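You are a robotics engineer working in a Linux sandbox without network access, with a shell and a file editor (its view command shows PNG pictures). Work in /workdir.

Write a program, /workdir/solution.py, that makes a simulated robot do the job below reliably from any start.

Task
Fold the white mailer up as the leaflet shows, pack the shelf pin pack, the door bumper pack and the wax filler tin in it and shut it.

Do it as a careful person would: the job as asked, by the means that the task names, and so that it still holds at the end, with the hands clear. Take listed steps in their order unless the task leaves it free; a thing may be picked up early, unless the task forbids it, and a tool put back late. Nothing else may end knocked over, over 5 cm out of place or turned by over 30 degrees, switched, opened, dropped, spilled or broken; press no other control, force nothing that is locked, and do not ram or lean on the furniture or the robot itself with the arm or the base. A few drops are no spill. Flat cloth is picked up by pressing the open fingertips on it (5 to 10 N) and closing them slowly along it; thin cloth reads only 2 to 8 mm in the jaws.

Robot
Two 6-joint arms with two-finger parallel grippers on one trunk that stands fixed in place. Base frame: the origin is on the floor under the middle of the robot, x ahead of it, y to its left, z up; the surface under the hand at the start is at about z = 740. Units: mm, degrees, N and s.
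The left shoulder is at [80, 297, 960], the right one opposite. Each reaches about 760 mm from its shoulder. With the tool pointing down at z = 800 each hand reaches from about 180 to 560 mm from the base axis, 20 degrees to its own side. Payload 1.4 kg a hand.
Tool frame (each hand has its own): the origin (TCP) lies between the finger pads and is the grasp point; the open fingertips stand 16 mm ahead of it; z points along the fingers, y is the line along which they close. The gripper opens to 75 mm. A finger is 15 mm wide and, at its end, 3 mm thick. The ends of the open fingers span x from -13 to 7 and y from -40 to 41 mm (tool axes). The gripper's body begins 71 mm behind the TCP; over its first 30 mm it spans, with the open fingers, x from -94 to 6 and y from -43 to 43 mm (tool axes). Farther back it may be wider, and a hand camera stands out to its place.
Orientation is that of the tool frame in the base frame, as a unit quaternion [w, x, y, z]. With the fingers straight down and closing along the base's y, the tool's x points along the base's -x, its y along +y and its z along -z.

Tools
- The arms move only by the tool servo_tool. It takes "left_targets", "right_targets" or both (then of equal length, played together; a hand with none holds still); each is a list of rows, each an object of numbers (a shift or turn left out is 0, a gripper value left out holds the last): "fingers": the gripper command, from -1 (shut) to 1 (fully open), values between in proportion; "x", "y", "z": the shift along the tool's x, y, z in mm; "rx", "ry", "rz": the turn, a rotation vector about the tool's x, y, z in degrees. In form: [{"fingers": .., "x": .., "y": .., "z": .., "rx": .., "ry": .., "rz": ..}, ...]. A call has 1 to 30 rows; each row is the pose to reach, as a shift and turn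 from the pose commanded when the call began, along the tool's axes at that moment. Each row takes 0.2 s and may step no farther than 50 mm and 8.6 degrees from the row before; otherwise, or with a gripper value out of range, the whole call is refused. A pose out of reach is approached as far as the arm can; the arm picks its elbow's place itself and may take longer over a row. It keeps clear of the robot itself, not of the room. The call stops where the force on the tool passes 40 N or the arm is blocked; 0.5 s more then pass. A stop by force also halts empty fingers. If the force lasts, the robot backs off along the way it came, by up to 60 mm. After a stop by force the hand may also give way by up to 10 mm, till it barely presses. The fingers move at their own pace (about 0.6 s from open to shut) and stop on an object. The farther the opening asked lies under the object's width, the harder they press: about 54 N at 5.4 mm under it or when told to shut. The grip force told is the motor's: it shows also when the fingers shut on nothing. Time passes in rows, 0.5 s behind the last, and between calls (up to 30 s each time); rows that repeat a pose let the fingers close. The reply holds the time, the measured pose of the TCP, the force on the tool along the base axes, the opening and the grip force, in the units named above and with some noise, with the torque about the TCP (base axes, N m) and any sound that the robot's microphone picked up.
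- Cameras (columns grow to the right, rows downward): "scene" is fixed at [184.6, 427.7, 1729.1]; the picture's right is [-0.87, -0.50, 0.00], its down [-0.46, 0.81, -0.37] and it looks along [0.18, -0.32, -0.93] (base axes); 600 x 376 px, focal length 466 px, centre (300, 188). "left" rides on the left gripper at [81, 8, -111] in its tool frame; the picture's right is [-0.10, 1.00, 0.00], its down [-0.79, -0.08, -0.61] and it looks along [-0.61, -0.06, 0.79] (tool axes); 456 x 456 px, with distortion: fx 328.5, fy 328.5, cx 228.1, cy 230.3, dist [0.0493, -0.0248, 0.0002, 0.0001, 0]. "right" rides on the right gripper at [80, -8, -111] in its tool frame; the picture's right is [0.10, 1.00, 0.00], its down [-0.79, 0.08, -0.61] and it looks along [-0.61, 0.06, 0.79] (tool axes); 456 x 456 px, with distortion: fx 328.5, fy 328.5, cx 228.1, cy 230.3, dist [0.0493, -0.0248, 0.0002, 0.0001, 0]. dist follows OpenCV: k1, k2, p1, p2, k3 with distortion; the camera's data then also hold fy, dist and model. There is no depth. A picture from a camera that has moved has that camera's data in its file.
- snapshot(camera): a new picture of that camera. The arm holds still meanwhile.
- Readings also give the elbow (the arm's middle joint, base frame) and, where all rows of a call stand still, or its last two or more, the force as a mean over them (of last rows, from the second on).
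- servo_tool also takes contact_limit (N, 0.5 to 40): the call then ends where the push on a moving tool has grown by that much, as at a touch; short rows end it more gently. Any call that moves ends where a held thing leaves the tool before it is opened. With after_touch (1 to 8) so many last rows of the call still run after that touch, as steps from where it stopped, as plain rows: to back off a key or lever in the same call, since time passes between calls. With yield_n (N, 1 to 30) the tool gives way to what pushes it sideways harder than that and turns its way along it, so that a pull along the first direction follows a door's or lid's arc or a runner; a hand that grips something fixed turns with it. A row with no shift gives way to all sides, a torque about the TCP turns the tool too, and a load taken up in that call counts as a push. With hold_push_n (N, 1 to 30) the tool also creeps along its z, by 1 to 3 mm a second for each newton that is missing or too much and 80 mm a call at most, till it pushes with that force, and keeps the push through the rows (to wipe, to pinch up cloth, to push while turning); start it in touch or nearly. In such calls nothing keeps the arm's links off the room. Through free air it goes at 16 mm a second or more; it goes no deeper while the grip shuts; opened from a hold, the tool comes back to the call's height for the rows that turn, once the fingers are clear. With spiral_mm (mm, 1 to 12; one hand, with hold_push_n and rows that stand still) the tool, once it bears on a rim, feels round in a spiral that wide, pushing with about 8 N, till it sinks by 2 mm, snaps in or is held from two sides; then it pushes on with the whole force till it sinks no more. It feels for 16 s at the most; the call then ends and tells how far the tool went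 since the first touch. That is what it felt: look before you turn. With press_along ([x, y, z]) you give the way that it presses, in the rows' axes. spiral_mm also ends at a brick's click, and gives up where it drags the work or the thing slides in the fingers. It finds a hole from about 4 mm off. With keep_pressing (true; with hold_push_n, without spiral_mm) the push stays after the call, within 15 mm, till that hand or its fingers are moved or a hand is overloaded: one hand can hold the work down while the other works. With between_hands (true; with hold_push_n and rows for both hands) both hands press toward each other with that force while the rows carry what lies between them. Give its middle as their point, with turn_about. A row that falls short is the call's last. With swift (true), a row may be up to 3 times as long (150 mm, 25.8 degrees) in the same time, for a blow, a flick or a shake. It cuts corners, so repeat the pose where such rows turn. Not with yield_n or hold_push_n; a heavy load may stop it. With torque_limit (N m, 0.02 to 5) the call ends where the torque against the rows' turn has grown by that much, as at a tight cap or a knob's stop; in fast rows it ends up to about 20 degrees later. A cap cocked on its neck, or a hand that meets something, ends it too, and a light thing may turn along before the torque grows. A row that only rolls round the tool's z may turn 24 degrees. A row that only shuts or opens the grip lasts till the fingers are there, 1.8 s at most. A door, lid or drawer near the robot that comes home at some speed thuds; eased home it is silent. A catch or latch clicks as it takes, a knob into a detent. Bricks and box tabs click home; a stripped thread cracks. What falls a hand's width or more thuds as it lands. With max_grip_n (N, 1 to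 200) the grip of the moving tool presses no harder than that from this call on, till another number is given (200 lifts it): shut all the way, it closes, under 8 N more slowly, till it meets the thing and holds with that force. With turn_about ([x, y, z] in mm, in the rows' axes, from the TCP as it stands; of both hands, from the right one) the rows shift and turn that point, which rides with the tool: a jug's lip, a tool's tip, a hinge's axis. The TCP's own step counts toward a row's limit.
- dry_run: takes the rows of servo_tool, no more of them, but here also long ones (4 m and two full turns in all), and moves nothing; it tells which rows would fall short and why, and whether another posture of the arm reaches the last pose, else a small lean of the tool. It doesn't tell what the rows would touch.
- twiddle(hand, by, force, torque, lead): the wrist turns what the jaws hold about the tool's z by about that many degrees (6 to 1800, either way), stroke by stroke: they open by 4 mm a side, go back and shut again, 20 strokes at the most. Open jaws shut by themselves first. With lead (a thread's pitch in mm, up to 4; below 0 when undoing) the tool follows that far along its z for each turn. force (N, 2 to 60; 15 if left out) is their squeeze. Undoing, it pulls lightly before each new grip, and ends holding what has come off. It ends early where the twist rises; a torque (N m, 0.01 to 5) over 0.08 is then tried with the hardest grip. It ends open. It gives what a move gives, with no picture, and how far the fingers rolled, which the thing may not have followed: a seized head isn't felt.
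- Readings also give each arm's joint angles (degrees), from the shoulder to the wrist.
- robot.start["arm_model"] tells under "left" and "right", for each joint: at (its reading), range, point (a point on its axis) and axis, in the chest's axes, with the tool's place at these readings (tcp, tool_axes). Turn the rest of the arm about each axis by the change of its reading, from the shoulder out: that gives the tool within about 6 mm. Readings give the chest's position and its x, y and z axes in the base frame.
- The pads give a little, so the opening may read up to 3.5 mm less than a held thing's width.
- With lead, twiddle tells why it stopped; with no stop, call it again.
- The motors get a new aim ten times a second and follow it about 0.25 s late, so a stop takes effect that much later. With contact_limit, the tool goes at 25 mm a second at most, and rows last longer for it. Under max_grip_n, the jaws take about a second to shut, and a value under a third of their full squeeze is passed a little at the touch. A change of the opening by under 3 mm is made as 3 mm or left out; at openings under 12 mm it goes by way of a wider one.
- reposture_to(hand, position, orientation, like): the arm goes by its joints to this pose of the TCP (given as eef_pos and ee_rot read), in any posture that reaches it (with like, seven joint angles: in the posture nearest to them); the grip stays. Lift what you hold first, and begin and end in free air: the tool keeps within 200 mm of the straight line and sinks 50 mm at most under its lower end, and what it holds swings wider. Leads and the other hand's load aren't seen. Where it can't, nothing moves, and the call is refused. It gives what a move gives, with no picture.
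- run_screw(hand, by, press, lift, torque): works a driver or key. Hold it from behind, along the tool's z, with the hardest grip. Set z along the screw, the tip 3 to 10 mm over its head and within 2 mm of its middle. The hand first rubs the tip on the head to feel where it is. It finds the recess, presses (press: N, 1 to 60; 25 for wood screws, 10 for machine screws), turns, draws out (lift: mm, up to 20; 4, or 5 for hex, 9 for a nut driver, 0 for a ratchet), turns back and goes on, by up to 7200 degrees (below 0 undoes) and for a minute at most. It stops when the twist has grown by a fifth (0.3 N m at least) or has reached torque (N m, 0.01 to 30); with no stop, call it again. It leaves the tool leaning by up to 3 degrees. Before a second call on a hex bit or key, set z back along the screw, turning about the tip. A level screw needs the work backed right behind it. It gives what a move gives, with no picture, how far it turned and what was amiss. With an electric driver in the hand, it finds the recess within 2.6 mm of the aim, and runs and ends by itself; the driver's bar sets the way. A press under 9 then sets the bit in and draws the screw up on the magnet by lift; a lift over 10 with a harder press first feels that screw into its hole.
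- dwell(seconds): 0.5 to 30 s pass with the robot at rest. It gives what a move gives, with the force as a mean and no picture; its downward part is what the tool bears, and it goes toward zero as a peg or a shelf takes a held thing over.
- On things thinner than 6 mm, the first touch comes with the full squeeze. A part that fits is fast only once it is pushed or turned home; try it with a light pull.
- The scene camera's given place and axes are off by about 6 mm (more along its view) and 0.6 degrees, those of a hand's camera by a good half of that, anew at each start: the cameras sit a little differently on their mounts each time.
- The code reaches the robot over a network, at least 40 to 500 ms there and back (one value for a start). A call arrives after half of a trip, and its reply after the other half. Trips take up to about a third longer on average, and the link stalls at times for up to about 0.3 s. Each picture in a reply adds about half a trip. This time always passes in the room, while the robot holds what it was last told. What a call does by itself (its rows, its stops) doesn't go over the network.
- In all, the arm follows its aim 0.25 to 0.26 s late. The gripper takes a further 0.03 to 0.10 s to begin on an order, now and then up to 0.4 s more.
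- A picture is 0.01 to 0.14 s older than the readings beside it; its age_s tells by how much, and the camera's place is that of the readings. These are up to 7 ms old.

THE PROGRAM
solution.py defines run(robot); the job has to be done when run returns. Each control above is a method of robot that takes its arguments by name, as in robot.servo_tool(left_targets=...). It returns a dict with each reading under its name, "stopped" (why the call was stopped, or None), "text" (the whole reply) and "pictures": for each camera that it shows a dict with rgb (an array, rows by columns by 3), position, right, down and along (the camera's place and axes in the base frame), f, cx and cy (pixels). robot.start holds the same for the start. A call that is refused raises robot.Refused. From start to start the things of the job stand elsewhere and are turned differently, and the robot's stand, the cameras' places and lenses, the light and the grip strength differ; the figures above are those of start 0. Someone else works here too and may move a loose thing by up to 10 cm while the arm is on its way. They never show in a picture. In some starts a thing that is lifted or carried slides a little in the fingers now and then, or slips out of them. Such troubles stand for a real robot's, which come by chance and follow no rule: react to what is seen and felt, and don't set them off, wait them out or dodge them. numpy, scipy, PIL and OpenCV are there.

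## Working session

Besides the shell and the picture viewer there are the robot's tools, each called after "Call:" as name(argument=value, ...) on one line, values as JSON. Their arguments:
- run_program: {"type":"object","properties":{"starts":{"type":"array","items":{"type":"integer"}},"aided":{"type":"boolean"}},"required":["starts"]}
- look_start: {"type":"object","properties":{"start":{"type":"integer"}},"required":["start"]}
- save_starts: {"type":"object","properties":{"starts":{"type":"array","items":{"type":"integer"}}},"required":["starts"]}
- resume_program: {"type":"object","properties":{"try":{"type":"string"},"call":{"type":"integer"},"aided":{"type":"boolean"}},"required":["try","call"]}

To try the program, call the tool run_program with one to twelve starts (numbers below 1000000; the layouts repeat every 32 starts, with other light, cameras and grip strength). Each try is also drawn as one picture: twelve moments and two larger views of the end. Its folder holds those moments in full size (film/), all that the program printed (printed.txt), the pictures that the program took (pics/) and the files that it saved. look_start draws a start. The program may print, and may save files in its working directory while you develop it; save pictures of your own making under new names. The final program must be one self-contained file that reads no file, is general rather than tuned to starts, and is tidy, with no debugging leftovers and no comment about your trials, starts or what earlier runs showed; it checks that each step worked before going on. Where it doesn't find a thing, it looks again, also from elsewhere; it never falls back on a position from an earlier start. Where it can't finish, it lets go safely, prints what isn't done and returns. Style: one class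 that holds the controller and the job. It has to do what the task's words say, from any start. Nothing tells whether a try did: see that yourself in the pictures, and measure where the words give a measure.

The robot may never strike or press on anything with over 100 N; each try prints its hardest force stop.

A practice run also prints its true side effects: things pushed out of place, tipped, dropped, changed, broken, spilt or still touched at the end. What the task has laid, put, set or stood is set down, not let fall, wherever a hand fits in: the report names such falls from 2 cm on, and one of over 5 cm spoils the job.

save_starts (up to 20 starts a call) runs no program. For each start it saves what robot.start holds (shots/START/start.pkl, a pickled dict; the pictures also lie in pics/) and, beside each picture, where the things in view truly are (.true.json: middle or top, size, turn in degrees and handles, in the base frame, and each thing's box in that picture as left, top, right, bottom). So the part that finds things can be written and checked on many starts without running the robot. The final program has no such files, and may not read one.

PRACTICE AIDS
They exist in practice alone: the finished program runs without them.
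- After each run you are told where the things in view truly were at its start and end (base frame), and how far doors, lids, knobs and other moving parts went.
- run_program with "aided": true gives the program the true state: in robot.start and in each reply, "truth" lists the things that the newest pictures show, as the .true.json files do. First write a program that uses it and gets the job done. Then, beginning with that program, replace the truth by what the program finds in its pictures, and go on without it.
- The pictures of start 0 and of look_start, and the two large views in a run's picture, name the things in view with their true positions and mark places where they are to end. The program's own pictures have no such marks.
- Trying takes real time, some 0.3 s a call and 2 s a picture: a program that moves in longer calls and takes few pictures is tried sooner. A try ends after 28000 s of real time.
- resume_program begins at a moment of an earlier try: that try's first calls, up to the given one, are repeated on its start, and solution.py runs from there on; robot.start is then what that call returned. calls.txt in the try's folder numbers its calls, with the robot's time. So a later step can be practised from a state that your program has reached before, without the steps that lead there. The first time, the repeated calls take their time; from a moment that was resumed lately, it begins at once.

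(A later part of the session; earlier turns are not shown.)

```bash
cd /workdir && cat src/d_steps.py
```

```text
    # ---------------------------------------------------------------- moving the mailer

    def footprint(self, box):
        """Outlines of all panels, seen from above."""
        return [apply(self.panel(name, box=box), np.c_[outline, np.zeros(len(outline))])[:, :2].astype(np.float32)
                for name, (_, _, outline) in PANELS.items()]

    def swept(self, path):
        return [outline for box in path for outline in self.footprint(box)]

    def route(self, start, stops):
        """Poses that lead the mailer through stops (x, y, yaw), kept between the robot's bench
        and whatever stands at the back of the table."""
        path, at = [], unflat(start)
        for stop in stops:
            change = np.array(stop) - at
            change[2] = wrap(change[2] - 30) + 30
            n = int(max(abs(change[2]) / 8, norm(change[:2]) / 25)) + 1
            for x, y, yaw in at + np.outer(np.arange(1, n + 1) / n, change):
                xs = np.vstack(self.footprint(flat(0, 0, yaw)))[:, 0]
                path.append(flat(np.clip(x, 176 - xs.min(), self.far - xs.max()), y, yaw))
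            at = at + change
        return path

    def plan_turn(self):
        """A way for the blank to where the left hand can fold its front wall, as clear of the things as can be."""
        def merit(route):
            outlines = self.swept(route)
            return sum(min(room_at(place, outlines), 46) for place in self.things.values())

        x, y, yaw = unflat(self.box)
        return max((self.route(self.box, [(x, aside, yaw)] * int(aside > y + 10)
                               + [(max(410, self.near + 70), aside, np.interp(aside, [150, 300], [-5, 20]))])
                    for aside in np.arange(150, self.left - 85, 15)), key=merit)

    def pointing(self, hand, p):
        """Tool pose that points down at p and leans toward the shoulder as far as the reach calls for."""
        back = np.array([60, 300 * SIGN[hand]]) - p[:2]
        return shift(*p) @ tool(heading(back) - 70 * SIGN[hand], np.interp(norm(back), [330, 680], [0, 52]), heading(back))

    def drag(self, path):
        """Slides the flat blank along as much of a path as two pressed fingertips can do at one go."""
        path, options = [self.box] + path, {}
        spots = [(x, y) for x in (-200, -125, -60, 0, 60, 125, 200) for y in (-95, -30, 30, 95, 185, 270)
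                 if abs(x) <= (200 if abs(y) < 50 else 125 if y < 100 else 60 if y < 200 else 0)]
        for hand in SIGN:
            options[hand] = []
            for spot in spots:
                poses, balls = [], []
                for p in (apply(box, (*spot, 2)) for box in path):
                    q, room = self.reach(hand, self.pointing(hand, p))
                    if room < 15 or clearance({hand: q}) < 20 or p[0] < self.near + 18 or p[1] > self.left - 15:
                        break
                    poses.append(self.place(hand, q))
                    balls.append(spheres(hand, links(hand, q)))
                options[hand].append((np.array(spot), poses, balls))
        best = (0, 0, None)
        for a, left, left_balls in options[L]:
            for b, right, right_balls in options[R]:
                gaps = [min((norm(p[:, None] - q) - r[:, None] - s).min(), p[0, 1] - q[0, 1] - 60)
                        for (p, r), (q, s) in zip(left_balls, right_balls)]
                n = np.argmax(np.array(gaps + [0]) < 25)
                best = max(best, (n, -abs(norm(a - b) - 240) - norm(a + b - (0, 90)) / 4, {L: left[:n], R: right[:n]}),
                           key=lambda choice: choice[:2])
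        n, _, poses = best
        if n < 2:
            raise Trouble('the hands find no hold to slide the blank')
        self.travel({h: shift(z=14) @ poses[h][0] for h in SIGN}, {L: 0, R: 0}, max_grip_n=20)
        self.look(L, R)
        if norm(unflat(inv(path[0]) @ self.box)) > 8:
            return
        self.move_both({h: poses[h][:1] for h in SIGN}, step=5)
        self.play({h: [self.q[h]] * 4 for h in SIGN}, forces={h: (0, 0, -7) for h in SIGN})
        with suppress(Trouble):
            for i in range(1, n, 3):
                goals = {h: poses[h][i:i + 3] for h in SIGN}
                ways = {h: unit(apply(goals[h][-1], TIP) - apply(poses[h][i - 1], TIP)) for h in SIGN}
                self.move_both(goals, forces={h: 4.5 * ways[h] - (0, 0, 7) for h in SIGN}, step=10, wait=1)
                self.box = path[min(i + 2, n - 1)]
                self.note(f'dragged {i}/{n}/{len(path)} {unflat(self.box)}', L)
                self.note('dragged', R)
        self.play({h: [self.joints(h)] * 2 for h in SIGN}, forces={h: (0, 0, 0) for h in SIGN})
        self.move_both({h: [self.raised(self.aim(h), 100)] for h in SIGN})
        self.look(L, R, doubt=14)

    def carry(self, hands, stops):
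        """Slides the mailer through poses (x, y, yaw) by what the hands hold of it."""
        held, path, at = {h: inv(self.box) @ self.aim(h) for h in hands}, [self.box], unflat(self.box)
        for stop in stops:
            n = int(abs(stop[2] - at[2]) / 10) + 1
            path += [flat(*(at + (np.array(stop) - at) * (i + 1) / n)) for i in range(n)]
            at = np.array(stop, float)
        self.move_both({h: [shift(z=3) @ B @ held[h] for B in path] + [path[-1] @ held[h]] for h in hands},
                       forces={h: (0, 0, 0) for h in hands}, step=16, swing=4)
        self.box = path[-1]

    def hold_down(self, hand, x, y, lean):
        """Pins the mailer to the table with shut fingertips at (x, y) of the box frame."""
        def at(height):
            return self.box @ shift(x, y, height) @ tool(-90, lean)

        self.approach(hand, lambda: at(14), 0, max_grip_n=20)
        self.move(hand, at(2), step=6)
        self.press(hand, 14)

    def take(self, hand, newtons, thickness=2.4):
        """Shuts the fingers on the faces of a flap or wall."""
        if abs(self.grip(hand, newtons) - thickness) > 1.3 + thickness / 6:
            raise Trouble(f'the {hand} hand has not got hold of the card')
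        self.note('gripped', hand)

    def let_go(self, hand, gap=26, rise=45):
        if norm(self.force[hand]):
            self.relax(hand)
        self.fingers(hand, gap)
        self.move(hand, self.aim(hand) @ shift(z=-rise))

    # ---------------------------------------------------------------- folding

    def pinch_up(self, hand, name, width, tilt, along=0, lean=0):
        """Creases a flap that lies on the table or stands at a slope: one fingertip presses on
        the crease, the other takes the flap's edge, and the hand tilts about the first."""
        start = self.angle[name]
        behind, spare = (2.5, 7) if start < 10 else (5.5, 14)
        span = width * cos(start) + behind - 0.5
        wide = min(74, span + spare)
        level, share = (-np.degrees(3 / wide), 0.25) if start < 10 else (2, 0)

        def at(t, gap, height=0.0, inward=0):
            return self.across(self.hinge(name), -behind - inward, 0.5 + height, t, along, lean, gap / 2)

        inward = 14 * (start < 10)          # the outer finger comes down over the flap and sweeps its place clear
        self.approach(hand, lambda: at(level, wide, 16 + width * sin(start), inward), wide, flap=name, max_grip_n=16)
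        self.move(hand, [at(level, wide, 11, inward), at(level, wide, 8)], step=12)
        self.settle(hand)
        self.move(hand, at(level, wide), step=4)
        self.contact[hand] = apply(inv(at(level, wide)) @ at(level, 2 * share * wide), TIP)
        self.press(hand, 16, 5)
        for newtons in (16, 21, 26) if start < 10 else ():       # till the fingertip has slid over the crease
            self.move(hand, at(level, span - 2), gap=width - 4.5, wait=4, max_grip_n=newtons)
            self.note('squeezed', hand)
            if self.opening(hand) < width + 0.8:
                break
        self.move(hand, at(level, span - 2), gap=0, wait=4, max_grip_n=11)
        self.note('pinched', hand)
        span = max(self.opening(hand) + 2, span - 8)
        self.contact[hand] = apply(inv(at(level, span)) @ at(level, 0), TIP)
        self.move(hand, [at(t, span) for t in np.linspace(level, tilt, 9)[1:]], swing=4)
        self.note('tilted', hand)
        self.dwell(3)
        free = min(74, width + 12)
        self.move(hand, [at(tilt, free)] * 2, gap=[0, 75], force=(0, 0, -4), wait=1)     # the arm is slower than the jaws
        self.move(hand, [at(tilt, free, 8), at(tilt / 2, free, 14), at(0, free, 18)], force=(0, 0, 0))
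        self.move(hand, at(0, free, 60))
        self.bent(name, 0.6 * (start + tilt) - 7)
        self.measure(hand, name)

    def crease(self, hand, name, width, along, lean, least):
        """Pinches a flap up till it stays at some angle."""
        for _ in range(9):
            if self.angle[name] >= least:
                return
            self.pinch_up(hand, name, width, 66 if self.angle[name] >= 10 else 46 if least > 20 else 52, along, lean)
        raise Trouble(f'the {name} flap takes no crease')

    def take_flap(self, hand, name, depth, along, leans):
        """Takes a raised flap by its faces. Tells the hand's pose in the flap's frame, after the
        mailer's place and the flap's angle have been taken from it."""
        def at(more, lean, out=0.0):
            a = self.angle[name] + more
            return self.across(self.hinge(name), (depth + out) * cos(a), (depth + out) * sin(a), a - 90, along, lean)

        way = self.choose(hand, list(product((2, 8, 14, 20), leans)), lambda *way: [at(*way, 36), at(*way)])
        self.travel({hand: at(*way, 36)}, {hand: 40}, 70)
        self.move(hand, at(*way), step=8)
        self.take(hand, 35)
        T = inv(self.hinge(name)) @ self.actual(hand)
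        x, _, z = apply(T, TIP)
        self.angle[name] = heading([-T[0, 2], -T[2, 2]])
        self.box = shift(*(x - z * cos(self.angle[name]) / sin(self.angle[name])) * self.hinge(name)[:3, 0]) @ self.box
        return inv(self.panel(name)) @ self.actual(hand)

    def stand_up(self, hand, name, width, along, leans, least, most):
        """Folds a flap so far over that it springs back to upright."""
        self.crease(hand, name, width, along, leans[0], 34)
        peak = 154
        for _ in range(5):
            if least <= self.angle[name] <= most:
                return
            top = peak if self.angle[name] < least else most - 15
            held = self.take_flap(hand, name, width - 30, along, leans)
            H = self.hinge(name)
            self.move(hand, [H @ ry(-a) @ held for a in np.linspace(self.angle[name], top, 20)], force=(0, 0, -4), wait=1)
            self.note('over', hand)
            self.dwell(8)
            self.move(hand, [H @ ry(-a) @ held for a in np.linspace(top, 92, 12)[1:]], force=(0, 0, 0))
            self.let_go(hand)
            self.bent(name, 88, 8)
            if name == 'front':
                for side in SIGN:
                    self.bent(side + ' front ear', -20, 8)
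            self.measure(hand, name)
            if top == peak:
                peak = np.clip(peak + (87 - self.angle[name]) / 0.6, 140, 166)
        raise Trouble(f'the {name} flap does not stay upright')

    def twist(self, hand, name, at):
        """Takes a flap by its faces, leads it far over through the poses `at` its angles, and back to square."""
        start = self.angle[name]
        self.move(hand, at(start), step=10)
        self.take(hand, 32)
        self.bent(name, 40)
        self.move(hand, [at(a) for a in np.linspace(start, 153.5, 24)[1:]], swing=7.5, wait=1)
        self.note('over', hand)
        if self.opening(hand) < 1:
            raise Trouble(f'the {name} has slipped from the fingers')
        self.dwell(8)
        self.move(hand, [at(a) for a in np.linspace(153.5, 92, 10)[1:]], swing=7.5)
        self.let_go(hand, 23)
        self.bent(name, 88.5, 7)

    def twist_in(self, hand, name):
        """Takes an ear of the upright front wall from above and rolls it about its crease."""
        def at(a, rise=0.0):
            H = self.hinge(name)
            up = np.sign(H[2, 1])
            return H @ ry(-a) @ shift(34, up * (38 + rise)) @ rx(-90 * up) @ tool(180)

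        self.approach(hand, lambda: at(self.angle[name], 45), 36, 93, name)
        self.twist(hand, name, at)
        self.measure(hand, name)

    def fin(self, hand, a, slant, back=0.0):
        """Tool pose that holds the back ear on the hand's side while the back wall stands at `a`."""
        aside = SIGN[hand] * (90 + 26 * cos(self.angle[hand + ' back ear']))
        return self.hinge('back') @ ry(-a) @ shift(30, aside, 26) @ ry(90 - slant) @ tool(180) @ shift(z=-back)

    def raise_back(self, hand):
        """Turns the back wall upright by the ear on the hand's side and keeps it there, pressed
        to the table. It takes two grips, as the wrist cannot follow a whole right angle."""
        def at(*where):
            return self.fin(hand, *where)

        for _ in range(4):
            start = self.angle['back']
            slant, = self.choose(hand, [(k,) for k in range(44, 92, 2)],
                                 lambda k: [at(start, k), self.raised(at(start, k, 36), 75)], room=4)
            top = min(92, 144 - slant)
            self.approach(hand, lambda: at(start, slant, 36), 30, height=75)
            self.move(hand, at(start, slant), step=8)
            self.take(hand, 50)
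            self.contact[hand] = apply(inv(self.aim(hand)) @ self.hinge('back'), [0, 90 * SIGN[hand], 0])
            self.move(hand, [at(a, slant) for a in np.linspace(start, top, 16)[1:]], force=(0, 0, -1), wait=1)
            self.note(f'raised {slant}', hand)
            if top == 92:
                self.doubt.update(lid=3, tuck=3)
                return self.bent('back', 90, 4)
            self.dwell(5)
            self.bent('back', 0.6 * top - 6, 8)
            self.move(hand, [at(a, slant) for a in np.linspace(top, self.angle['back'], 7)[1:]], force=(0, 0, 0))
            self.let_go(hand, rise=36)
            self.measure(hand, 'back')
        raise Trouble('the back wall does not come up')

    def lift_side(self, hand):
        """Takes the creased inner wall by its faces and swings the whole side upright."""
        def at(a, most, lean, reach=36.0):
            slope = min(a + max(self.angle[hand + ' inner'] + 3, 34), most)
            x, z = 71.8 * cos(a) + reach * cos(slope), 71.8 * sin(a) + reach * sin(slope)
            return self.across(self.hinge(hand + ' outer'), x, z, slope - 90, 0, lean)

        if self.angle[hand + ' outer'] > 25:
            return self.approach(hand, lambda: self.across(self.hinge(hand + ' outer'), 50, 135, -20, 0, 24), 50, 135)
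        way = self.choose(hand, list(product((104, 96, 89, 82), (24, 18, 30))),
                          lambda *way: [at(0, *way, 90), at(0, *way), at(85, *way)], over=18)
        self.approach(hand, lambda: at(0, *way, 90), 28, flap=hand + ' inner')
        self.move(hand, at(0, *way), step=10)
        self.take(hand, 30)
        self.bent(hand + ' outer', 20, 2)
        self.move(hand, [at(a, *way) for a in range(5, 86, 5)], step=12)
        self.note(f'lifted {way}', hand)
        self.dwell(4)
        self.move(hand, [at(a, *way) for a in range(75, 44, -10)], step=14)
        self.fingers(hand, 50)
        self.move(hand, at(45, *way, 85))
        self.bent(hand + ' outer', {L: 42, R: 36}[hand], 6)
        self.bent(hand + ' top', 2)
        self.doubt[hand + ' top'], self.doubt[hand + ' inner'] = 2, 6

    def roll_side(self, hand):
        """One finger pushes the inner wall over the top while the other drops outside the outer
        wall; the palm then presses the tabs home as the jaws close on both walls."""
        self.look(hand)
        H, rest = self.hinge(hand + ' outer'), self.angle[hand + ' outer']
        bend = self.angle[hand + ' inner'] + self.angle[hand + ' top'] + 1

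        def at(outer, bent, tilt, gap, lean, along, off=2.0):
            bent = max(bent, bend)
            frame = ry(-outer) @ shift(65) @ ry(-bent / 4) @ shift(6.8) @ ry(-bent * 3 / 4)
            x, _, z = apply(frame, (50, 0, -off))
            return self.across(H, x, z, -tilt, along, lean, gap / 2)

        over = [(rest, bend, 45, 58, 25, 10, 22), (rest, bend, 48, 58, 28, 14), (60, bend + 3, 48, 60, 34, 20),
                (80, bend + 8, 46, 64, 40, 23), (92, 45, 42, 68, 45, 24), (93, 70, 30, 70, 47, 24), (93, 95, 16, 66, 47, 24),
                (92, 120, 6, 56, 47, 24), (91, 140, 0, 42, 47, 24), (90, 155, 0, 30, 47, 24)]
        self.move(hand, [shift(z=35) @ at(*over[0]), at(*over[0])], gap=58)
        self.move(hand, [at(*k) for k in over[1:]], gap=[k[3] for k in over[1:]], step=9, swing=4)
        self.note('rolled', hand)
        for part, angle in (('outer', 50), ('top', 30), ('inner', 75)):        # where they spring to if let go
            self.bent(f'{hand} {part}', angle)
        self.move(hand, self.across(H, -3.25, 16, 0, 24, 47), gap=[10], step=3, wait=2, force=(0, 0, -3), max_grip_n=50)
        for tries, lean in enumerate((0, 0, 2, 2, -6)):
            if lean and hand == L:
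                crease = self.hinge('back')
                self.move(R, crease @ ry(lean) @ inv(crease) @ self.aim(R), wait=2)
            if self.latch(hand, tries % 2):
                break
        else:
            raise Trouble(f'the {hand} side does not click into its slots')
        for part, angle in (('outer', 90), ('top', 80), ('inner', 100), ('front ear', 90), ('back ear', 90)):
            self.fix(f'{hand} {part}', angle)
        self.fix('front', 89.5)
        self.fix('back', {L: 88, R: 90}[hand])

    def latch(self, hand, squeezed):
        """Presses a rolled side down with the palm while the jaws guide its walls, just wide
        enough or lightly squeezing; tells whether it clicks."""
        def bear(newtons):
            sunk = apply(self.actual(hand), PALM)[2] - apply(T, PALM)[2]
            self.move(hand, shift(z=sunk) @ T, force=self.box[:3, :3] @ (0, newtons / 5, -newtons), wait=5)
            self.note(newtons, hand)

        self.heard = ''
        self.take(hand, 50, 8.6)
        self.relax(hand)
        self.relax(hand)
        self.fingers(hand, 15, 3)
        self.contact[hand] = PALM
        T = shift(*self.box[:3, 1] * (-36 - apply(inv(self.box) @ self.aim(hand), PALM)[1])) @ self.aim(hand)
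        bear(6)
        for tries in range(5):
            if tries:
                self.fingers(hand, 15, 4)
            self.fingers(hand, 0 if squeezed else 9.8, 8 if squeezed else 6, max_grip_n=4 if squeezed else 14)
            self.note('jaws', hand)
            if self.opening(hand) < 10.5 and self.reply[hand + '_grip_force'] < 10:
                break
        for newtons in (13, 18, 22, 25, 28, 31, 34, 37):
            if 'click' not in self.heard and norm(self.reply[hand + '_force']) < 31:
                bear(newtons)
        self.press(hand, 8, 4)
        return 'click' in self.heard

    def take_wall(self, hand):
        """Takes the finished side wall on the hand's side from above."""
        def at(rise=0.0):
            return self.across(self.hinge(hand + ' outer'), -3.4, 44 + rise, 0, -14, 26)

        self.approach(hand, lambda: at(40), 36)
        self.move(hand, at(), step=10)
        self.take(hand, 40, 8.6)

    # ---------------------------------------------------------------- the steps

    def step_calibrate(self):
        shots = self.calibrate()
        self.near = self.table_edge(shots)
        corners = np.vstack(self.footprint(self.box))
        self.far, self.left = max(corners[:, 0].max(), 685), max(corners[:, 1].max(), 340)
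        self.bench = (385, np.clip(self.left - 200, 170, 205), -90)
        self.find(*SIZES)
        self.right = min(self.table_side(shots) + 52, -80)
        self.things = {name: self.things[name] for name in SIZES}

    def to_bench(self):
        return [(400, self.bench[1] + 30, -50), self.bench]

    def step_clear(self):
        """Puts aside the things that lie where the blank is to go."""
        enough = dict.fromkeys(self.things, 44)
        for _ in range(10):
            route = self.plan_turn()
            now, turning = self.footprint(self.box), self.swept(route)
            behind = np.float32([(520, -30), (900, -30), (900, 300), (520, 300)])       # the raised lid will bar this
            later = self.swept(self.route(route[-1], self.to_bench())) + [behind]
            name = next((name for name, place in self.things.items() if room_at(place, later) < enough[name]
                         or room_at(place, turning) < min(enough[name], room_at(place, now) - 4)), None)
            if name is None:
                return
            outlines = now + turning + later
            enough[name] = min(44, room_at(self.fetch(name, outlines), outlines) - 10)
        raise Trouble('there is no room to fold the blank')

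    def step_turn(self):
        """Turns the blank till its front wall lies to the right, where the left hand can fold it."""
        for _ in range(8):
            route = self.plan_turn()
            if (abs(unflat(inv(self.box) @ route[-1])) < (20, 30, 10)).all():
                return self.park(R)
            self.drag(route)
        raise Trouble('the blank does not turn')

    def step_front(self):
        self.stand_up(L, 'front', 64.3, -35, (0, 6, 12, 18), 84.5, 90)

    def step_carry(self):
        """Slides the blank by its front wall to where both hands reach it."""
        for _ in range(4):
            off = unflat(inv(flat(*self.bench)) @ self.box)
            if (abs(off) < (10, 12, 4)).all():
                return
            self.take_flap(L, 'front', 34, -35, (0, 6, 12, 18))
            self.carry([L], self.to_bench()[int(off[2] < 45):])
            self.let_go(L)
            self.doubt['front'] = 6
            self.look(L, doubt=8)
        raise Trouble('the blank does not get to its place')

    def step_front_ears(self):
        self.hold_down(R, 200, 25, 38)
        for name in (R + ' front ear', L + ' front ear'):
            for _ in range(3):
                if self.angle[name] < 75:
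                    self.twist_in(L, name)
            if self.angle[name] < 75:
                raise Trouble(f'the {name} does not stay in')

    def step_crease_sides(self):
        self.park(R)
        for side in (R, L):
            self.crease(L, side + ' inner', 65, 33, 10, 15)

    def step_back_ears(self):
        for side in (R, L):
            self.stand_up(L, side + ' back ear', 55.9, 34, (16, 22), 78, 97)

    def step_left_side(self):
        """Raises the back wall, hands it over to the right hand and rolls the left side round both ears."""
        if self.angle[L + ' outer'] == 90:
            return
        self.hold_down(R, 128, -25, 42)
        self.raise_back(L)
        self.press(L, 5)
        self.approach(R, lambda: self.fin(R, 90, 44, 50), 34, doubt=12)
        self.move(R, self.fin(R, 90, 44), step=8)
        self.take(R, 50)
        self.contact[R] = apply(inv(self.aim(R)) @ self.hinge('back'), [0, -90, 0])
        self.carry([L, R], [(412, self.bench[1], -90)])
        self.let_go(L)
        H = self.hinge('back')
        self.move(R, H @ ry(4) @ inv(H) @ self.aim(R), force=(0, 0, -10), wait=3)
        self.note('held', R)
        self.lift_side(L)
        self.roll_side(L)
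        self.grip(L, 30)
        self.let_go(R)

    def step_right_side(self):
        """Holds the mailer by its finished side and rolls the other."""
        if self.angle[R + ' outer'] == 90:
            return
        if self.gap[L]:
            self.take_wall(L)
        self.lift_side(R)
        self.carry([L], [(max(385, self.near + 50), 120, -90)])
        self.press(L, 10)
        self.roll_side(R)
        self.let_go(R, 24)
        self.let_go(L, 24)
        self.park(L)
```

```bash
cd /workdir && sed -n '/^== left_side/,$p' runs/058_start1003/log.txt | cut -c1-260
```

```text
== left_side [319] t=550
[322] look hold_down 0.90 
[328] look raise_back 0.95 e[ 2.7 -1.   0.2] 
[330] gripped l [-89 88 24] e[0 -3 -4] F[1 0 1] g2.1/53 lbe:90
[331] raised 76 l [-91 44 33] e[-2 -4 -6] F[-1 2 2] g2.1/53 B(370,179,-88,0) back:68
[337] look raise_back 0.96 back=32(+1~2)  back:32
[340] look raise_back 0.94 e[ 2.1 -0.8 -0.6] 
[342] gripped l [-91 70 37] e[-1 -3 -3] F[1 2 2] g2.1/53
[343] raised 44 l [-92 29 26] e[-2 -5 -5] F[-1 1 3] g2.1/53 B(367,181,-87,0) back:90
[348] look step_left_side 0.75 
[350] gripped r [90 38 33] e[1 2 2] F[2 -2 2] g2.1/53 rbe:90
[354] held r [90 34 31] e[1 -3 -2] F[0 0 10] g2.1/54 B(412,171,-91,0) back:87
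[358] look lift_side 0.80 rbe=93(+3~2) li=26(-0~2) 
[360] gripped l [-193 -2 21] e[2 -2 0] F[-2 0 -1] g2.2/33 li:31 lt:2
[361] lifted (104, 24) l [-97 -3 106] e[-7 -3 -2] F[-3 -4 -1] g2.2/32 B(411,170,-90,1) back:88 li:27 lo:76
[367] look roll_side 0.67 rbe=93(+3~2) lo=42(+0~6)? li=26(-1~6)  B(413,171,-91,0) back:87 lo:40
[370] rolled l [-81 28 32] e[0 4 4] F[1 -1 2] g28.6/1 lfe:90 li:139 lt:10 lo:90
  [371] !! stopped in row 7 (left hand): the held thing left the tool; the comman 
  [372] !! stopped in row 2 (left hand): the held thing left the tool; the comman 
[374] gripped l [-91 29 26] e[-1 5 8] F[1 -2 10] g8.2/42 B(415,173,-92,0) li:122 lt:58 rbe:88
[378] 6 l [-89 25 17] e[2 -7 -10] F[1 -2 6] g15.4/0 lt:50
  [379] !! stopped in row 3 (left hand): the held thing left the tool; the comman 
  [380] !! stopped in row 3 (left hand): the held thing left the tool; the comman 
[381] jaws l [-91 25 17] e[0 -8 -11] F[1 -1 2] g9.8/3 lt:58
[382] 13 l [-92 26 15] e[-1 -6 -5] F[1 -5 16] g9.3/1 li:109 lt:71
  [383] !!  click, click
[383] 18 l [-92 26 13] e[-1 -6 -4] F[1 -6 22] g9.4/2 li:100 lt:81
== right_side [388] t=663
[392] look lift_side 0.86 e[ 0.  -3.   0.1] ri=29(+2~2) 
[394] gripped r [192 -5 18] e[-3 -5 -4] F[1 -1 2] g2.2/32 B(416,171,-92,0) rt:2 ri:31
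[395] lifted (104, 30) r [103 -4 104] e[12 -4 -4] F[7 -2 0] g2.2/32 ro:68 rt:5 ri:34
[403] look roll_side 0.75 ro=33(+0~2)? ri=29(+1~6)  B(388,126,-90,1) ro:36 rt:1 ri:28
[406] rolled r [78 24 29] e[-3 0 1] F[-1 0 3] g30.4/1 rfe:90 ro:90 rt:11 ri:139 rbe:90
  [407] !! stopped in row 7 (right hand): the held thing left the tool; the comma 
[409] gripped r [88 21 16] e[-2 -3 -2] F[-1 0 7] g8.3/43 rt:58 ri:122
[413] 6 r [85 24 15] e[-3 -5 -2] F[1 -4 8] g14.6/1 B(390,126,-89,1) rt:53
[414] jaws r [87 24 14] e[-1 -5 -3] F[1 -4 8] g8.3/41 rt:62 ri:118
  [415] TROUBLE right hand out of reach, approached as far as the arm can: row 1 (row 1: the arm can't take that pose from thi @ fingers:534 latch:1350 roll_side:1323 step_right_side:1474
[418] then l [-89 24 16] e[-2 -3 -1] F[-1 0 16] g8.8/31 rt:56
[418] then r [85 26 17] e[0 0 0] F[-1 0 0] g15.5/0
[434] look recover 0.80 lid=-1(+0~2)? tuck=-1(+0~2)? ro=51(+0~2)? rt=30(+0~20)? ri=75(+0~20)? rfe=93(+0~20)? rbe=89(+0~20)?  B(389,125,-88,0) ro:52 rt:35 ri:72
[437] look recover 0.79 rt=30(+0~20)? ri=75(+3~20) rfe=94(+0~2)? rbe=88(+0~2)? 
[439] look recover 0.78 rt=30(+0~20)? ri=75(+3~20) 
[442] look recover 0.79 e[ 0.7 -2.4  0.2] rt=30(-5~20) ri=75(+3~20) rfe=94(+5~2)  rbe:88
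[445] look recover 0.73 rt=30(-5~20) ri=75(+3~20) rfe=94(+5~2) 
[448] look recover 0.79 rt=30(-5~20) ri=75(+3~20) 
[451] look recover 0.85 rt=30(-5~20) ri=75(+3~20) 
[468] look take_wall 0.76 rt=30(+0~20)? ri=75(+3~20) 
[470] gripped l [-89 -21 38] e[1 -7 -7] F[-1 1 2] g9.0/37
[473] look lift_side 0.68 rt=30(-5~20) ri=75(+3~20) 
[477] look roll_side 0.66 rt=30(-5~20) ri=75(+3~20)  B(384,120,-90,0)
[479] rolled r [74 25 27] e[-7 1 -1] F[2 -7 12] g63.7/11 B(387,122,-89,0) rfe:91 ro:73 rt:10 back:91 ri:105 rbe:137
  [481] TROUBLE the right hand has not got hold of the card @ take:1116 latch:1341 roll_side:1323 step_right_side:1474
[484] then l [-89 -23 37] e[-2 -8 -9] F[1 2 12] g9.0/37 rt:4 ri:110
[484] then r [74 27 25] e[-16 3 7] F[1 -10 18] g62.6/48
[500] look recover 0.81 lid=3(+0~2)? tuck=-3(+0~2)? ro=46(+0~2)? rt=30(+0~20)? ri=75(+0~20)? rfe=88(+0~20)? rbe=88(+0~20)?  B(387,128,-90,0) ro:48 rt:23 back:89 lt:78 ri:72 rbe:92
[503] look recover 0.76 e[-0.8 -2.1  0.2] tuck=-3(-3~2) rt=30(+0~20)? ri=75(+3~20) rfe=92(+0~2)? rbe=90(+0~2)? 
[505] look recover 0.76 e[-0.9 -2.1  0.2] tuck=-3(-3~2) rt=30(+0~20)? ri=75(+3~20) 
[508] look recover 0.84 tuck=-3(-3~2) rt=30(+7~20) ri=75(+3~20) 
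[511] look recover 0.76 e[-0.1 -2.1  0.1] tuck=-3(-3~2) rt=30(+7~20) ri=75(+3~20) 
[514] look recover 0.73 tuck=-3(-3~2) rt=30(+7~20) ri=75(+3~20) 
[517] look recover 0.83 tuck=-3(-3~2) rt=30(+7~20) ri=75(+3~20) 
[534] look take_wall 0.74 tuck=-3(-3~2) rt=30(+0~20)? ri=75(+3~20) 
[536] gripped l [-88 -22 38] e[1 -8 -7] F[-1 0 2] g9.0/36 li:102
[539] look lift_side 0.72 rt=30(+7~20) ri=75(+4~20) 
[543] look roll_side 0.76 rt=30(+7~20) ri=75(+4~20)  B(387,123,-90,0)
[545] rolled r [69 27 27] e[-12 3 0] F[3 -7 15] g62.7/52 B(391,131,-88,0) front:91 rfe:146 ro:72 rt:4 ri:111
  [547] TROUBLE the right hand has not got hold of the card @ take:1116 latch:1341 roll_side:1323 step_right_side:1474
[550] then l [-94 -24 37] e[-8 -7 -9] F[-2 1 11] g9.0/37
[550] then r [68 29 25] e[-22 5 7] F[2 -9 23] g62.7/52
  File take:1116 < latch:1341 < roll_side:1323 < step_right_side:1474 < attempt:1859 < run:1987
Trouble('the right hand has not got hold of the card')
```

```bash
cd /workdir && cat src/b_motion.py && cat src/dev.py
```

```text
class Job:
    def __init__(self, robot):
        self.robot = robot
        self.reply = robot.start
        self.bracket = {h: inv(self.read(h)) @ self.given(robot.start['pictures'][h]) for h in SIGN}
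        self.error = {'scene': np.zeros(6), L: np.zeros(18), R: np.zeros(18)}   # of camera, joints and shoulder
        self.stand = {h: self.footing(h) for h in SIGN}
        self.sent = {h: self.read(h) for h in SIGN}       # the pose that the robot was last told
        self.q = {h: self.joints(h) for h in SIGN}        # the joint angles last aimed at
        self.way = {h: np.zeros(6) for h in SIGN}         # the way that each joint last went
        self.trim = {h: np.zeros(6) for h in SIGN}
        self.force = {h: np.zeros(3) for h in SIGN}       # what each hand is to press with ...
        self.contact = {h: TIP for h in SIGN}             # ... at this point of the tool
        self.gap = {h: 75.0 for h in SIGN}
        self.told = dict.fromkeys(SIGN)                   # the opening that the robot was last told
        self.heard = ''
        self.bench = (385, 170, -90)                      # where both hands reach the mailer best
        self.box = flat(*self.bench)
        self.angle = dict.fromkeys(PANELS, 0.0)
        self.doubt = {}                                   # how far off the angle of each bent flap may be
        self.things = {}                                  # name: (x, y, yaw) of what is still to be packed
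        self.load = None                                  # the thing in the right hand and the pose that took it
        self.near = self.far = self.left = self.right = 0     # how far the table is known to be free

    # ---------------------------------------------------------------- arms

    def read(self, hand):
        w, x, y, z = self.reply[hand + '_ee_rot']
        return pose(Rotation.from_quat([x, y, z, w]).as_matrix(), self.reply[hand + '_eef_pos'])

    def joints(self, hand, read=None):
        """The joint angles behind the play in the gears, for a pose as the motors tell it."""
        q = inverse(hand, self.read(hand) if read is None else read)[0]
        return q - BACKLASH * np.clip(2 * (inverse(hand, self.sent[hand])[0] - q) / STICTION, -1, 1)

    def footing(self, hand):
        """Where the arm truly stands. Its errors are counted about the tool's home, as they cancel there."""
        told, bent = (forward(hand, HOME + offset)[:3, 3] for offset in (0, self.error[hand][6:12]))
        return shift(*told) @ awry(self.error[hand][12:]) @ ry(-0.65) @ shift(*-bent)

    def limbs(self, hand, q):
        """True frames of the joints and of the tool."""
        return self.stand[hand] @ links(hand, HOME + GEARING * (q - HOME) + self.error[hand][6:12])

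    def place(self, hand, q):
        return self.limbs(hand, q)[-1]

    def reach(self, hand, T):
        """Joint angles that truly give a tool pose, and how much room is left to any limit of the arm."""
        q, room = inverse(hand, inv(self.stand[hand]) @ T)
        q = HOME + (q - HOME - self.error[hand][6:12]) / GEARING
        return q, min(room, (q - LIMITS[:, 0]).min(), (LIMITS[:, 1] - q).min())

    def actual(self, hand):
        return self.place(hand, self.joints(hand))

    def aim(self, hand):
        return self.place(hand, self.q[hand])

    def opening(self, hand):
        return self.reply[hand + '_finger_gap']

    def solve(self, hand, T):
        """Joint angles for a tool pose. At the edge of the reach the tool leans a little about its fingertips."""
        tip = apply(T, TIP)
        pivot = shift(*tip) @ rz(heading(tip[:2] - (60, 300 * SIGN[hand])))
        for lean in sorted(range(-14, 15), key=abs):
            q, room = self.reach(hand, pivot @ ry(lean) @ inv(pivot) @ T)
            if room >= 1:
                return q
        raise Trouble(f'the {hand} hand cannot reach {tip.round()}')

    def choose(self, hand, options, poses, room=6, over=0):
        """The first option whose poses the hand reaches with room to spare and with its body
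        that much over the table, else the roomiest."""
        return max(options, key=lambda option: min(
            room, *(min(self.reach(hand, T)[1], headroom(T) - over) for T in poses(*option))))

    def play(self, paths, gaps=None, forces=None, **options):
        """Runs paths of joint angles. The aims lead the soft joints by their friction
        and by what it takes to press with the wanted force."""
        aims, fingers = {}, {}
        for hand, path in paths.items():
            before = self.force[hand]
            after = np.array((forces or {}).get(hand, before), float)
            aims[hand] = [inverse(hand, self.sent[hand])[0]]
            for i, q in enumerate(path):
                last = self.force[hand]
                self.force[hand] = before + (after - before) * min(1, (i + 1) / np.clip(len(path) - 1, 1, 3))
                self.way[hand] = np.clip(self.way[hand] + (q - self.q[hand]) / 0.2, -1, 1)
                self.q[hand] = q
                J = jacobian(hand, q, self.contact[hand])
                give = np.degrees(np.r_[self.force[hand] @ J[:, :3], min(last, self.force[hand], key=norm) @ J[:, 3:]] / STIFFNESS)
                aim = q + STICTION * self.way[hand] + self.trim[hand] + give
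                for _ in range(20 if norm(give) else 0):  # the robot takes no aim in its bench or far from the tool
                    far = norm((forward(hand, aim) - forward(hand, q))[:3, 3]) > 128
                    if not far and clearance({hand: aim}) > 4:
                        break
                    aim -= give / 20 * np.repeat([far, 1], 3)
                aims[hand].append(np.clip(aim, LIMITS[:, 0] + 1, LIMITS[:, 1] - 1))
            wanted = (gaps or {}).get(hand)
            fingers[hand] = np.broadcast_to(self.gap[hand] if wanted is None else wanted, len(path))
            self.gap[hand] = fingers[hand][-1]
        self.stream([{h: (forward(h, aims[h][i + 1]), fingers[h][i]) for h in paths}
                     for i in range(len(path))], options)

    def stream(self, rows, options):
        """Sends rows of {hand: (pose, opening)} in as many calls as it takes. A stop makes both
        hands forget their aims; after a harmless one they take them up again."""
        idle = {h: (self.sent[h], self.gap[h]) for h in SIGN if h not in rows[0]}
        for _ in range(40):
            fine, before = [], self.sent
            for row in rows:
                steps = [inv(before[h]) @ T for h, (T, _) in row.items()]
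                n = int(max(max(norm(D[:3, 3]) / 45, norm(turn_of(D)) / 8.2) for D in steps)) + 1
                fine += [{h: (blend(before[h], T, (i + 1) / n), gap) for h, (T, gap) in row.items()} for i in range(n)]
                before = {h: T for h, (T, _) in row.items()}
            targets = {}
            for row in fine[:30]:
                for hand, (T, gap) in row.items():
                    D = inv(self.sent[hand]) @ T
                    values = dict(zip(('x', 'y', 'z', 'rx', 'ry', 'rz'), map(float, [*D[:3, 3], *turn_of(D)])))
                    if hand not in idle and (gap != self.told[hand] or 'max_grip_n' in options):
                        values['fingers'], self.told[hand] = float(np.clip(gap / 37.5 - 1, -1, 1)), gap
                    targets.setdefault(hand + '_targets', []).append(values)
            self.reply = self.robot.servo_tool(**targets, **options)
            self.heard += self.reply.get('heard', '')
            stopped = self.reply['stopped']
            short = [key for key in self.reply if 'out of reach' in key]
            done = min(30, len(fine))
            self.sent.update({hand: T for hand, (T, _) in fine[done - 1].items()})
            lost = [hand for hand in SIGN if stopped or any(hand in key for key in short)]
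            self.sent.update({hand: self.read(hand) for hand in lost})
            self.told.update(dict.fromkeys(lost))
            if short or (stopped and 'left the tool' not in stopped):
                for hand in lost:
                    self.q[hand], self.force[hand] = self.joints(hand), np.zeros(3)
                raise Trouble(stopped or f'{short[0]}: {self.reply[short[0]]}')
            rows = fine[done:]
            if stopped:
                found = re.search(r'row (\d+)', stopped)
                rows = [{**idle, **row} for row in fine[min(int(found[1]) if found else done, len(fine) - 1):]]
                options = {key: value for key, value in options.items() if key != 'max_grip_n'}
            if not rows:
                return
        raise Trouble('a move does not come to its end')

    def move_both(self, goals, gaps=None, forces=None, step=30, swing=6, by_joints=False, wait=0, **options):
        """Leads each hand through its list of poses; an opening may be given for each pose."""
        gaps = gaps or {}
        paths, fingers = {h: [] for h in goals}, {h: [] for h in goals}
        at, opening = {h: self.aim(h) for h in goals}, dict(self.gap)
        for k in range(len(next(iter(goals.values())))):
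            def between(h, t):
                if by_joints:
                    return self.place(h, (1 - t) * self.reach(h, at[h])[0] + t * self.solve(h, goals[h][k]))
                return blend(at[h], goals[h][k], t)

            parts = [inv(between(h, i / 4)) @ between(h, (i + 1) / 4) for h in goals for i in range(4)]
            n = int(4 * max(max(norm(D[:3, 3]) / step, norm(turn_of(D)) / swing) for D in parts) - 1e-3) + 1
            for h in goals:
                paths[h] += [self.solve(h, between(h, (i + 1) / n)) for i in range(n)]
                if np.ndim(gaps.get(h)):
                    fingers[h] += list(np.linspace(opening[h], gaps[h][k], n + 1)[1:])
                    opening[h] = gaps[h][k]
                else:
                    fingers[h] += [self.gap[h] if gaps.get(h) is None else gaps[h]] * n
                at[h] = goals[h][k]
        self.play({h: p + p[-1:] * wait for h, p in paths.items()},
                  {h: f + f[-1:] * wait for h, f in fingers.items()}, forces, **options)

    def move(self, hand, poses, gap=None, force=None, **options):
        self.move_both({hand: poses if isinstance(poses, list) else [poses]}, {hand: gap},
                       None if force is None else {hand: force}, **options)

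    def press(self, hand, down, rows=4):
        self.play({hand: [self.q[hand]] * rows}, forces={hand: (0, 0, -down)})

    def fingers(self, hand, gap, rows=2, **options):
        self.play({hand: [self.q[hand]] * rows}, {hand: gap}, **options)

    def dwell(self, seconds):
        """A crease that is held for a while keeps more of its bend."""
        self.reply = self.robot.dwell(seconds=seconds)
        self.heard += self.reply.get('heard', '')

    def grip(self, hand, newtons):
        """Shuts the fingers where they are and tells the opening."""
        self.fingers(hand, 0, rows=4, max_grip_n=newtons)
        return self.opening(hand)

    def settle(self, hand):
        """Works off what is left of the hand's error in free air."""
        for _ in range(2):
            if norm(apply(self.actual(hand), TIP) - apply(self.aim(hand), TIP)) < 1.2:
                return
            error = self.q[hand] - self.joints(hand)
            slack = inverse(hand, self.sent[hand])[0] - self.joints(hand)
            self.way[hand] = np.where(abs(error) > 0.08, np.sign(error), np.clip(slack / STICTION, -1, 1))
            self.trim[hand] += np.where(error * slack > 0, np.clip(slack - STICTION * self.way[hand], -1, 1)
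                                        * (abs(slack) > STICTION), 0)
            self.play({hand: [self.q[hand]]})

    def relax(self, hand):
        """Aims the hand at where it is, so that it no longer strains at what it touches."""
        self.q[hand], self.way[hand], self.trim[hand] = self.joints(hand), np.zeros(6), np.zeros(6)
        self.play({hand: [self.q[hand]] * 2}, forces={hand: (0, 0, 0)})

    def close_in(self, goals, most):
        """Moves the aims on by what the loaded fingertips fall short of their goals."""
        for _ in range(2):
            lag = {h: apply(T, TIP) - apply(self.actual(h), TIP) for h, T in goals.items()}
            self.move_both({h: [shift(*np.clip(lag[h], -np.array(most), most)) @ self.aim(h)] for h in goals}, step=8, wait=1)

    def raised(self, T, height):
        return shift(z=max(0, TABLE + height - apply(T, TIP)[2])) @ T

    def travel(self, goals, gaps=None, height=100, **options):
        """Takes hands up to a height, across and down to their goals; round by their own
        sides where the direct way is too narrow."""
        for hand in goals:
            self.trim[hand], self.contact[hand] = np.zeros(6), TIP
        if any(norm(self.force[h]) or apply(self.aim(h), TIP)[2] < TABLE + height - 5 for h in goals):
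            self.move_both({h: [self.raised(self.aim(h), height)] for h in goals}, forces={h: (0, 0, 0) for h in goals})
        stops = {h: [self.raised(T, height), T] for h, T in goals.items()}
        over = {h: self.solve(h, stops[h][0]) for h in goals}
        room = [clearance({**self.q, **{h: (1 - t) * self.q[h] + t * over[h] for h in goals}}) for t in np.linspace(0, 1, 15)]
        if min(room) < min(room[0], room[-1], 8) - 3 or any(self.parked(h) for h in goals):
            stops = {h: [self.aside(h)] + stops[h] for h in goals}
        self.move_both(stops, gaps, step=42, swing=8, by_joints=True, **options)

    def aside(self, hand):
        return shift(270, 400 * SIGN[hand], TABLE + 200) @ tool(180)

    def nook(self, hand):
        """Where a hand waits: swung out so far that the arm hides nothing from the scene camera."""
        shoulder = shift(60, 300 * SIGN[hand])
        return shoulder @ rz({L: 70, R: -30}[hand]) @ inv(shoulder) @ self.aside(hand)

    def parked(self, hand):
        return norm((self.aim(hand) - self.nook(hand))[:3, 3]) < 20

    def park(self, *hands, height=100):
        hands = [hand for hand in hands if not self.parked(hand)]
        if hands:
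            self.travel({h: self.aside(h) for h in hands}, height=height)
            self.move_both({h: [self.nook(h)] for h in hands}, step=42, swing=8, by_joints=True)

    # ---------------------------------------------------------------- the mailer's geometry

    def hinge(self, name, angle=None, box=None):
        """Frame of a panel's crease."""
        parent, frame, _ = PANELS[name]
        if parent is None:
            return (self.box if box is None else box) @ frame
        return self.panel(parent, angle, box) @ frame

    def panel(self, name, angle=None, box=None):
        return self.hinge(name, angle, box) @ ry(-(angle or self.angle)[name])

    def touches(self, hand, postures, margin):
        """Whether an arm comes that near to a raised flap in any of these postures."""
        balls = [spheres(hand, self.limbs(hand, q)) for q in postures]
        middles, radii = np.vstack([p for p, _ in balls]), np.hstack([r + margin for _, r in balls])
        for name, (_, _, outline) in PANELS.items():
            frame = self.panel(name)
            p = apply(inv(frame), middles)
            beyond = np.maximum(0, np.maximum(np.min(outline, 0) - p[:, :2], p[:, :2] - np.max(outline, 0)))
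            if frame[2, 2] < 0.99 and (np.hypot(norm(beyond), p[:, 2]) < radii).any():
                return True
        return False

    def across(self, H, x, z, tilt, along=0, lean=0, aside=0):
        """Tool pose that closes across the crease H. The point `aside` from the middle of the
        fingertips toward the crease's parent lies at (x, z), and `along` farther from the robot
        than the crease's origin. The body tilts over the parent and leans toward the robot."""
        away = np.sign(H[0, 1] - H[1, 1] / 3)
        return H @ shift(x, along * away, z) @ ry(-tilt) @ shift(aside) @ tool(-90 * away, lean, -90 * away)


Job.STEPS=['calibrate','clear','turn','front','carry','front_ears','crease_sides','back_ears','left_side','right_side','pack','wings','tuck','lid']
FIRST=FIRST or 'calibrate'
import sys, pickle, traceback, builtins, time
np.set_printoptions(precision=1,suppress=True,linewidth=200)
LOG=open('log.txt','w')
def print(*a): LOG.write(' '.join(map(str,a))+'\n'); LOG.flush()
REC=open('rec.pkl','wb')
def tname(n):
    n=n[13:].replace(' wall top',' top').replace(' wall','').replace('lid wing','wing').replace(' flap','')
    return n
def short(n): return ''.join(w[0] for w in n.split()) if ' ' in n else n
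class Proxy:
    def __init__(s,r,n): s.r=r; s.n=n; s.start=r.start; s.Refused=r.Refused; s.truth={}; s.age={}; s.B=None; s.eat(r.start)
    def eat(s,r):
        for t in r.get('truth',[]):
            if 'now' in t and t['name'].startswith('white mailer '): s.truth[tname(t['name'])]=t['now']; s.age[tname(t['name'])]=s.n
            if t['name']=='white mailer': s.B=(*t['centre'][:2],t['yaw'],t['tilt'])
            if not t['name'].startswith('white'): s.truth[t['name']]=t
    def __getattr__(s,name):
        def call(**k):
            r=getattr(s.r,name)(**k); s.n+=1; s.eat(r)
            if r.get('stopped') or r.get('heard'): print(f'  [{s.n}] !!',(r.get('stopped') or '')[:70],r.get('heard',''))
            return r
        return call
class Dev(Job):
    seen={}; bias=None
    def note(s,tag,hand=None):
        p=s.robot; ch={k:v for k,v in p.truth.items() if k in PANELS and abs(v-s.seen.get(k,0))>(0.5 if k in('back','front') else 1.4)}; s.seen.update(ch); o=''
        if p.B and norm(np.subtract(p.B,s.seen.get('B',0)))>1.9: s.seen['B']=p.B; o=f' B{tuple(round(v) for v in p.B)}'.replace(', ',',')
        if hand:
            Bi=inv(s.box); t=apply(Bi@s.actual(hand),TIP); e=t-apply(Bi@s.aim(hand),TIP); I=lambda v:'['+' '.join(map(str,v.round().astype(int)))+']'
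            o=f'{hand[0]} {I(t)} e{I(e)} F{I(Bi[:3,:3]@s.reply[hand+"_force"])} g{s.opening(hand)}/{s.reply[hand+"_grip_force"]:.0f}'+o
        print(f'[{p.n}] {tag}',o,*[f'{short(k)}:{v:.0f}' for k,v in ch.items()])
    def report(s):
        if s.robot.B: print('   items',*[f"{k[:4]} {apply(inv(flat(*s.robot.B[:3])),t['centre']).round()} {wrap(t['yaw']-s.robot.B[2]):.0f} t{t['tilt']}" for k,t in s.robot.truth.items() if k in SIZES])
    def troubled(s,t):
        print(f'  [{s.robot.n}] TROUBLE',str(t)[:110],'@',' '.join(f'{f.name}:{f.lineno}' for f in traceback.extract_tb(t.__traceback__)[::-1] if f.name not in('stream','play','move','move_both','attempt','<listcomp>')))
        for c in ('scene',L,R): s.shoot(c)
        s.note('then',L); s.note('then',R)
    def keepit(s,**k): pickle.dump(k,REC); REC.flush()
    def develop(s,cam,p):
        shot=Job.develop(s,cam,p); r=s.robot; shot.id=(r.n,cam)
        s.keepit(kind='shot',id=shot.id,cam=cam,p={**p,'rgb':cv2.imencode('.jpg',np.asarray(p['rgb']),[1,97,0x7,0x111111])[1]},reply={k:v for k,v in s.reply.items() if k not in('pictures','truth','text')},
            sent=dict(s.sent),truth=dict(r.truth),B=r.B,box=s.box,angle=dict(s.angle),bracket=s.bracket,error=s.error)
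        return shot
    def study(s,shots,doubt):
        p=s.robot; before=dict(s.doubt); fresh={k:v for k,v in p.truth.items() if k in PANELS and p.age.get(k,-9)>=p.n-len(shots)}; box0=s.box
        who=[f.name for f in traceback.extract_stack()[::-1] if f.name not in('study','look','measure','approach')][0]
        s.keepit(kind='study',ids=[x.id for x in shots],box=s.box,angle=dict(s.angle),doubt=before,arg=doubt,truth=fresh,B=p.B,error=s.error,bias=s.bias,who=who)
        t0=time.process_time(); o=''
        try: share=Job.study(s,shots,doubt); o+=f'{share:.2f}'
        except Trouble:
            if not (FIX and p.B): raise
            o+='LOST'
        if p.B:
            e=unflat(s.box)-p.B[:3]-(0 if s.bias is None else s.bias); e[2]=wrap(e[2]); o+=f' e{e}' if abs(e).max()>2 else ''
            if FIX and s.bias is not None and (abs(e)>(6,6,2.5)).any(): s.box=flat(*(p.B[:3]+s.bias)); o+=' FIXBOX'
        for k in PANELS:
            d=s.angle[k]-fresh.get(k,s.angle[k])
            if before.get(k,0)>4 or abs(d)>3: o+=f' {short(k)}={s.angle[k]:.0f}({d:+.0f}~{s.doubt.get(k,0):.0f})'+'?'*(k not in fresh)
            if FIX and k in before and abs(d)>5 and not (s.doubt[k]>4 and who in('pinch_up','stand_up','twist_in','raise_back')): s.angle[k]=fresh[k]; o+='FIX'
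        s.note(f'look {who} {o}'+(f' {time.process_time()-t0:.0f}s' if time.process_time()-t0>3 else ''))
        return share
    def sight(s,name,shots,middle=(480,-40),span=360):
        p=s.robot; s.keepit(kind='sight',name=name,ids=[x.id for x in shots],middle=middle,span=span,box=s.box,angle=dict(s.angle),truth=p.truth.get(name),error=s.error,bias=s.bias)
        ok=Job.sight(s,name,shots,middle,span); t=p.truth.get(name); o=''
        if ok and t:
            b=np.zeros(3) if s.bias is None else s.bias; tr=np.array([*t['centre'][:2],t.get('yaw',0)])+b; e=s.things[name]-tr; e[2]=wrap(2*e[2])/2*(name!=TIN); o=f'e{e.round()}'
            if FIX and abs(e).max()>20: s.things[name]=tuple(tr); o+=' FIX'
        print(f'[{p.n}] sight {name[:4]}',np.round(s.things[name]) if ok else 'NONE',o); return ok
    def calibrate(s):
        shots=Job.calibrate(s)
        if s.robot.B: s.bias=unflat(s.box)-s.robot.B[:3]; s.bias[2]=0
        print('  bias',s.bias,'L',s.error[L][6:12],'R',s.error[R][6:12],'edge',s.table_edge(shots)); return shots
    def table_side(s,shots):
        y=Job.table_side(s,shots); print('  side',y); return y
def run(robot):
    st=pickle.loads(STATE) if STATE else None
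    p=Proxy(robot,st['n'] if st else 0); j=Dev(p); states={}
    if st: j.__dict__.update(st['job']); p.truth={**st['truth'],**p.truth}; p.B=p.B or st['B']; Dev.seen=dict(st['truth'])
    def keep(name):
        states[name]=pickle.dumps(dict(n=p.n,job={k:v for k,v in j.__dict__.items() if k not in('robot','reply','found')},truth=p.truth,B=p.B)); pickle.dump(states,open('states.pkl','wb'))
    steps=Job.STEPS[Job.STEPS.index(FIRST):]
    try:
        for name in steps:
            keep(name); print(f'== {name} [{p.n}] t={j.reply["time_s"]:.0f}')
            if name==UNTIL: break
            j.attempt(getattr(j,'step_'+name))
        else: keep('end'); print(f'== end [{p.n}] t={j.reply["time_s"]:.0f}')
    except Exception:
        print('  File '+' < '.join(f'{f.name}:{f.lineno}' for f in traceback.extract_tb(sys.exc_info()[2])[::-1])+'\n'+repr(sys.exc_info()[1]))
    return j
```

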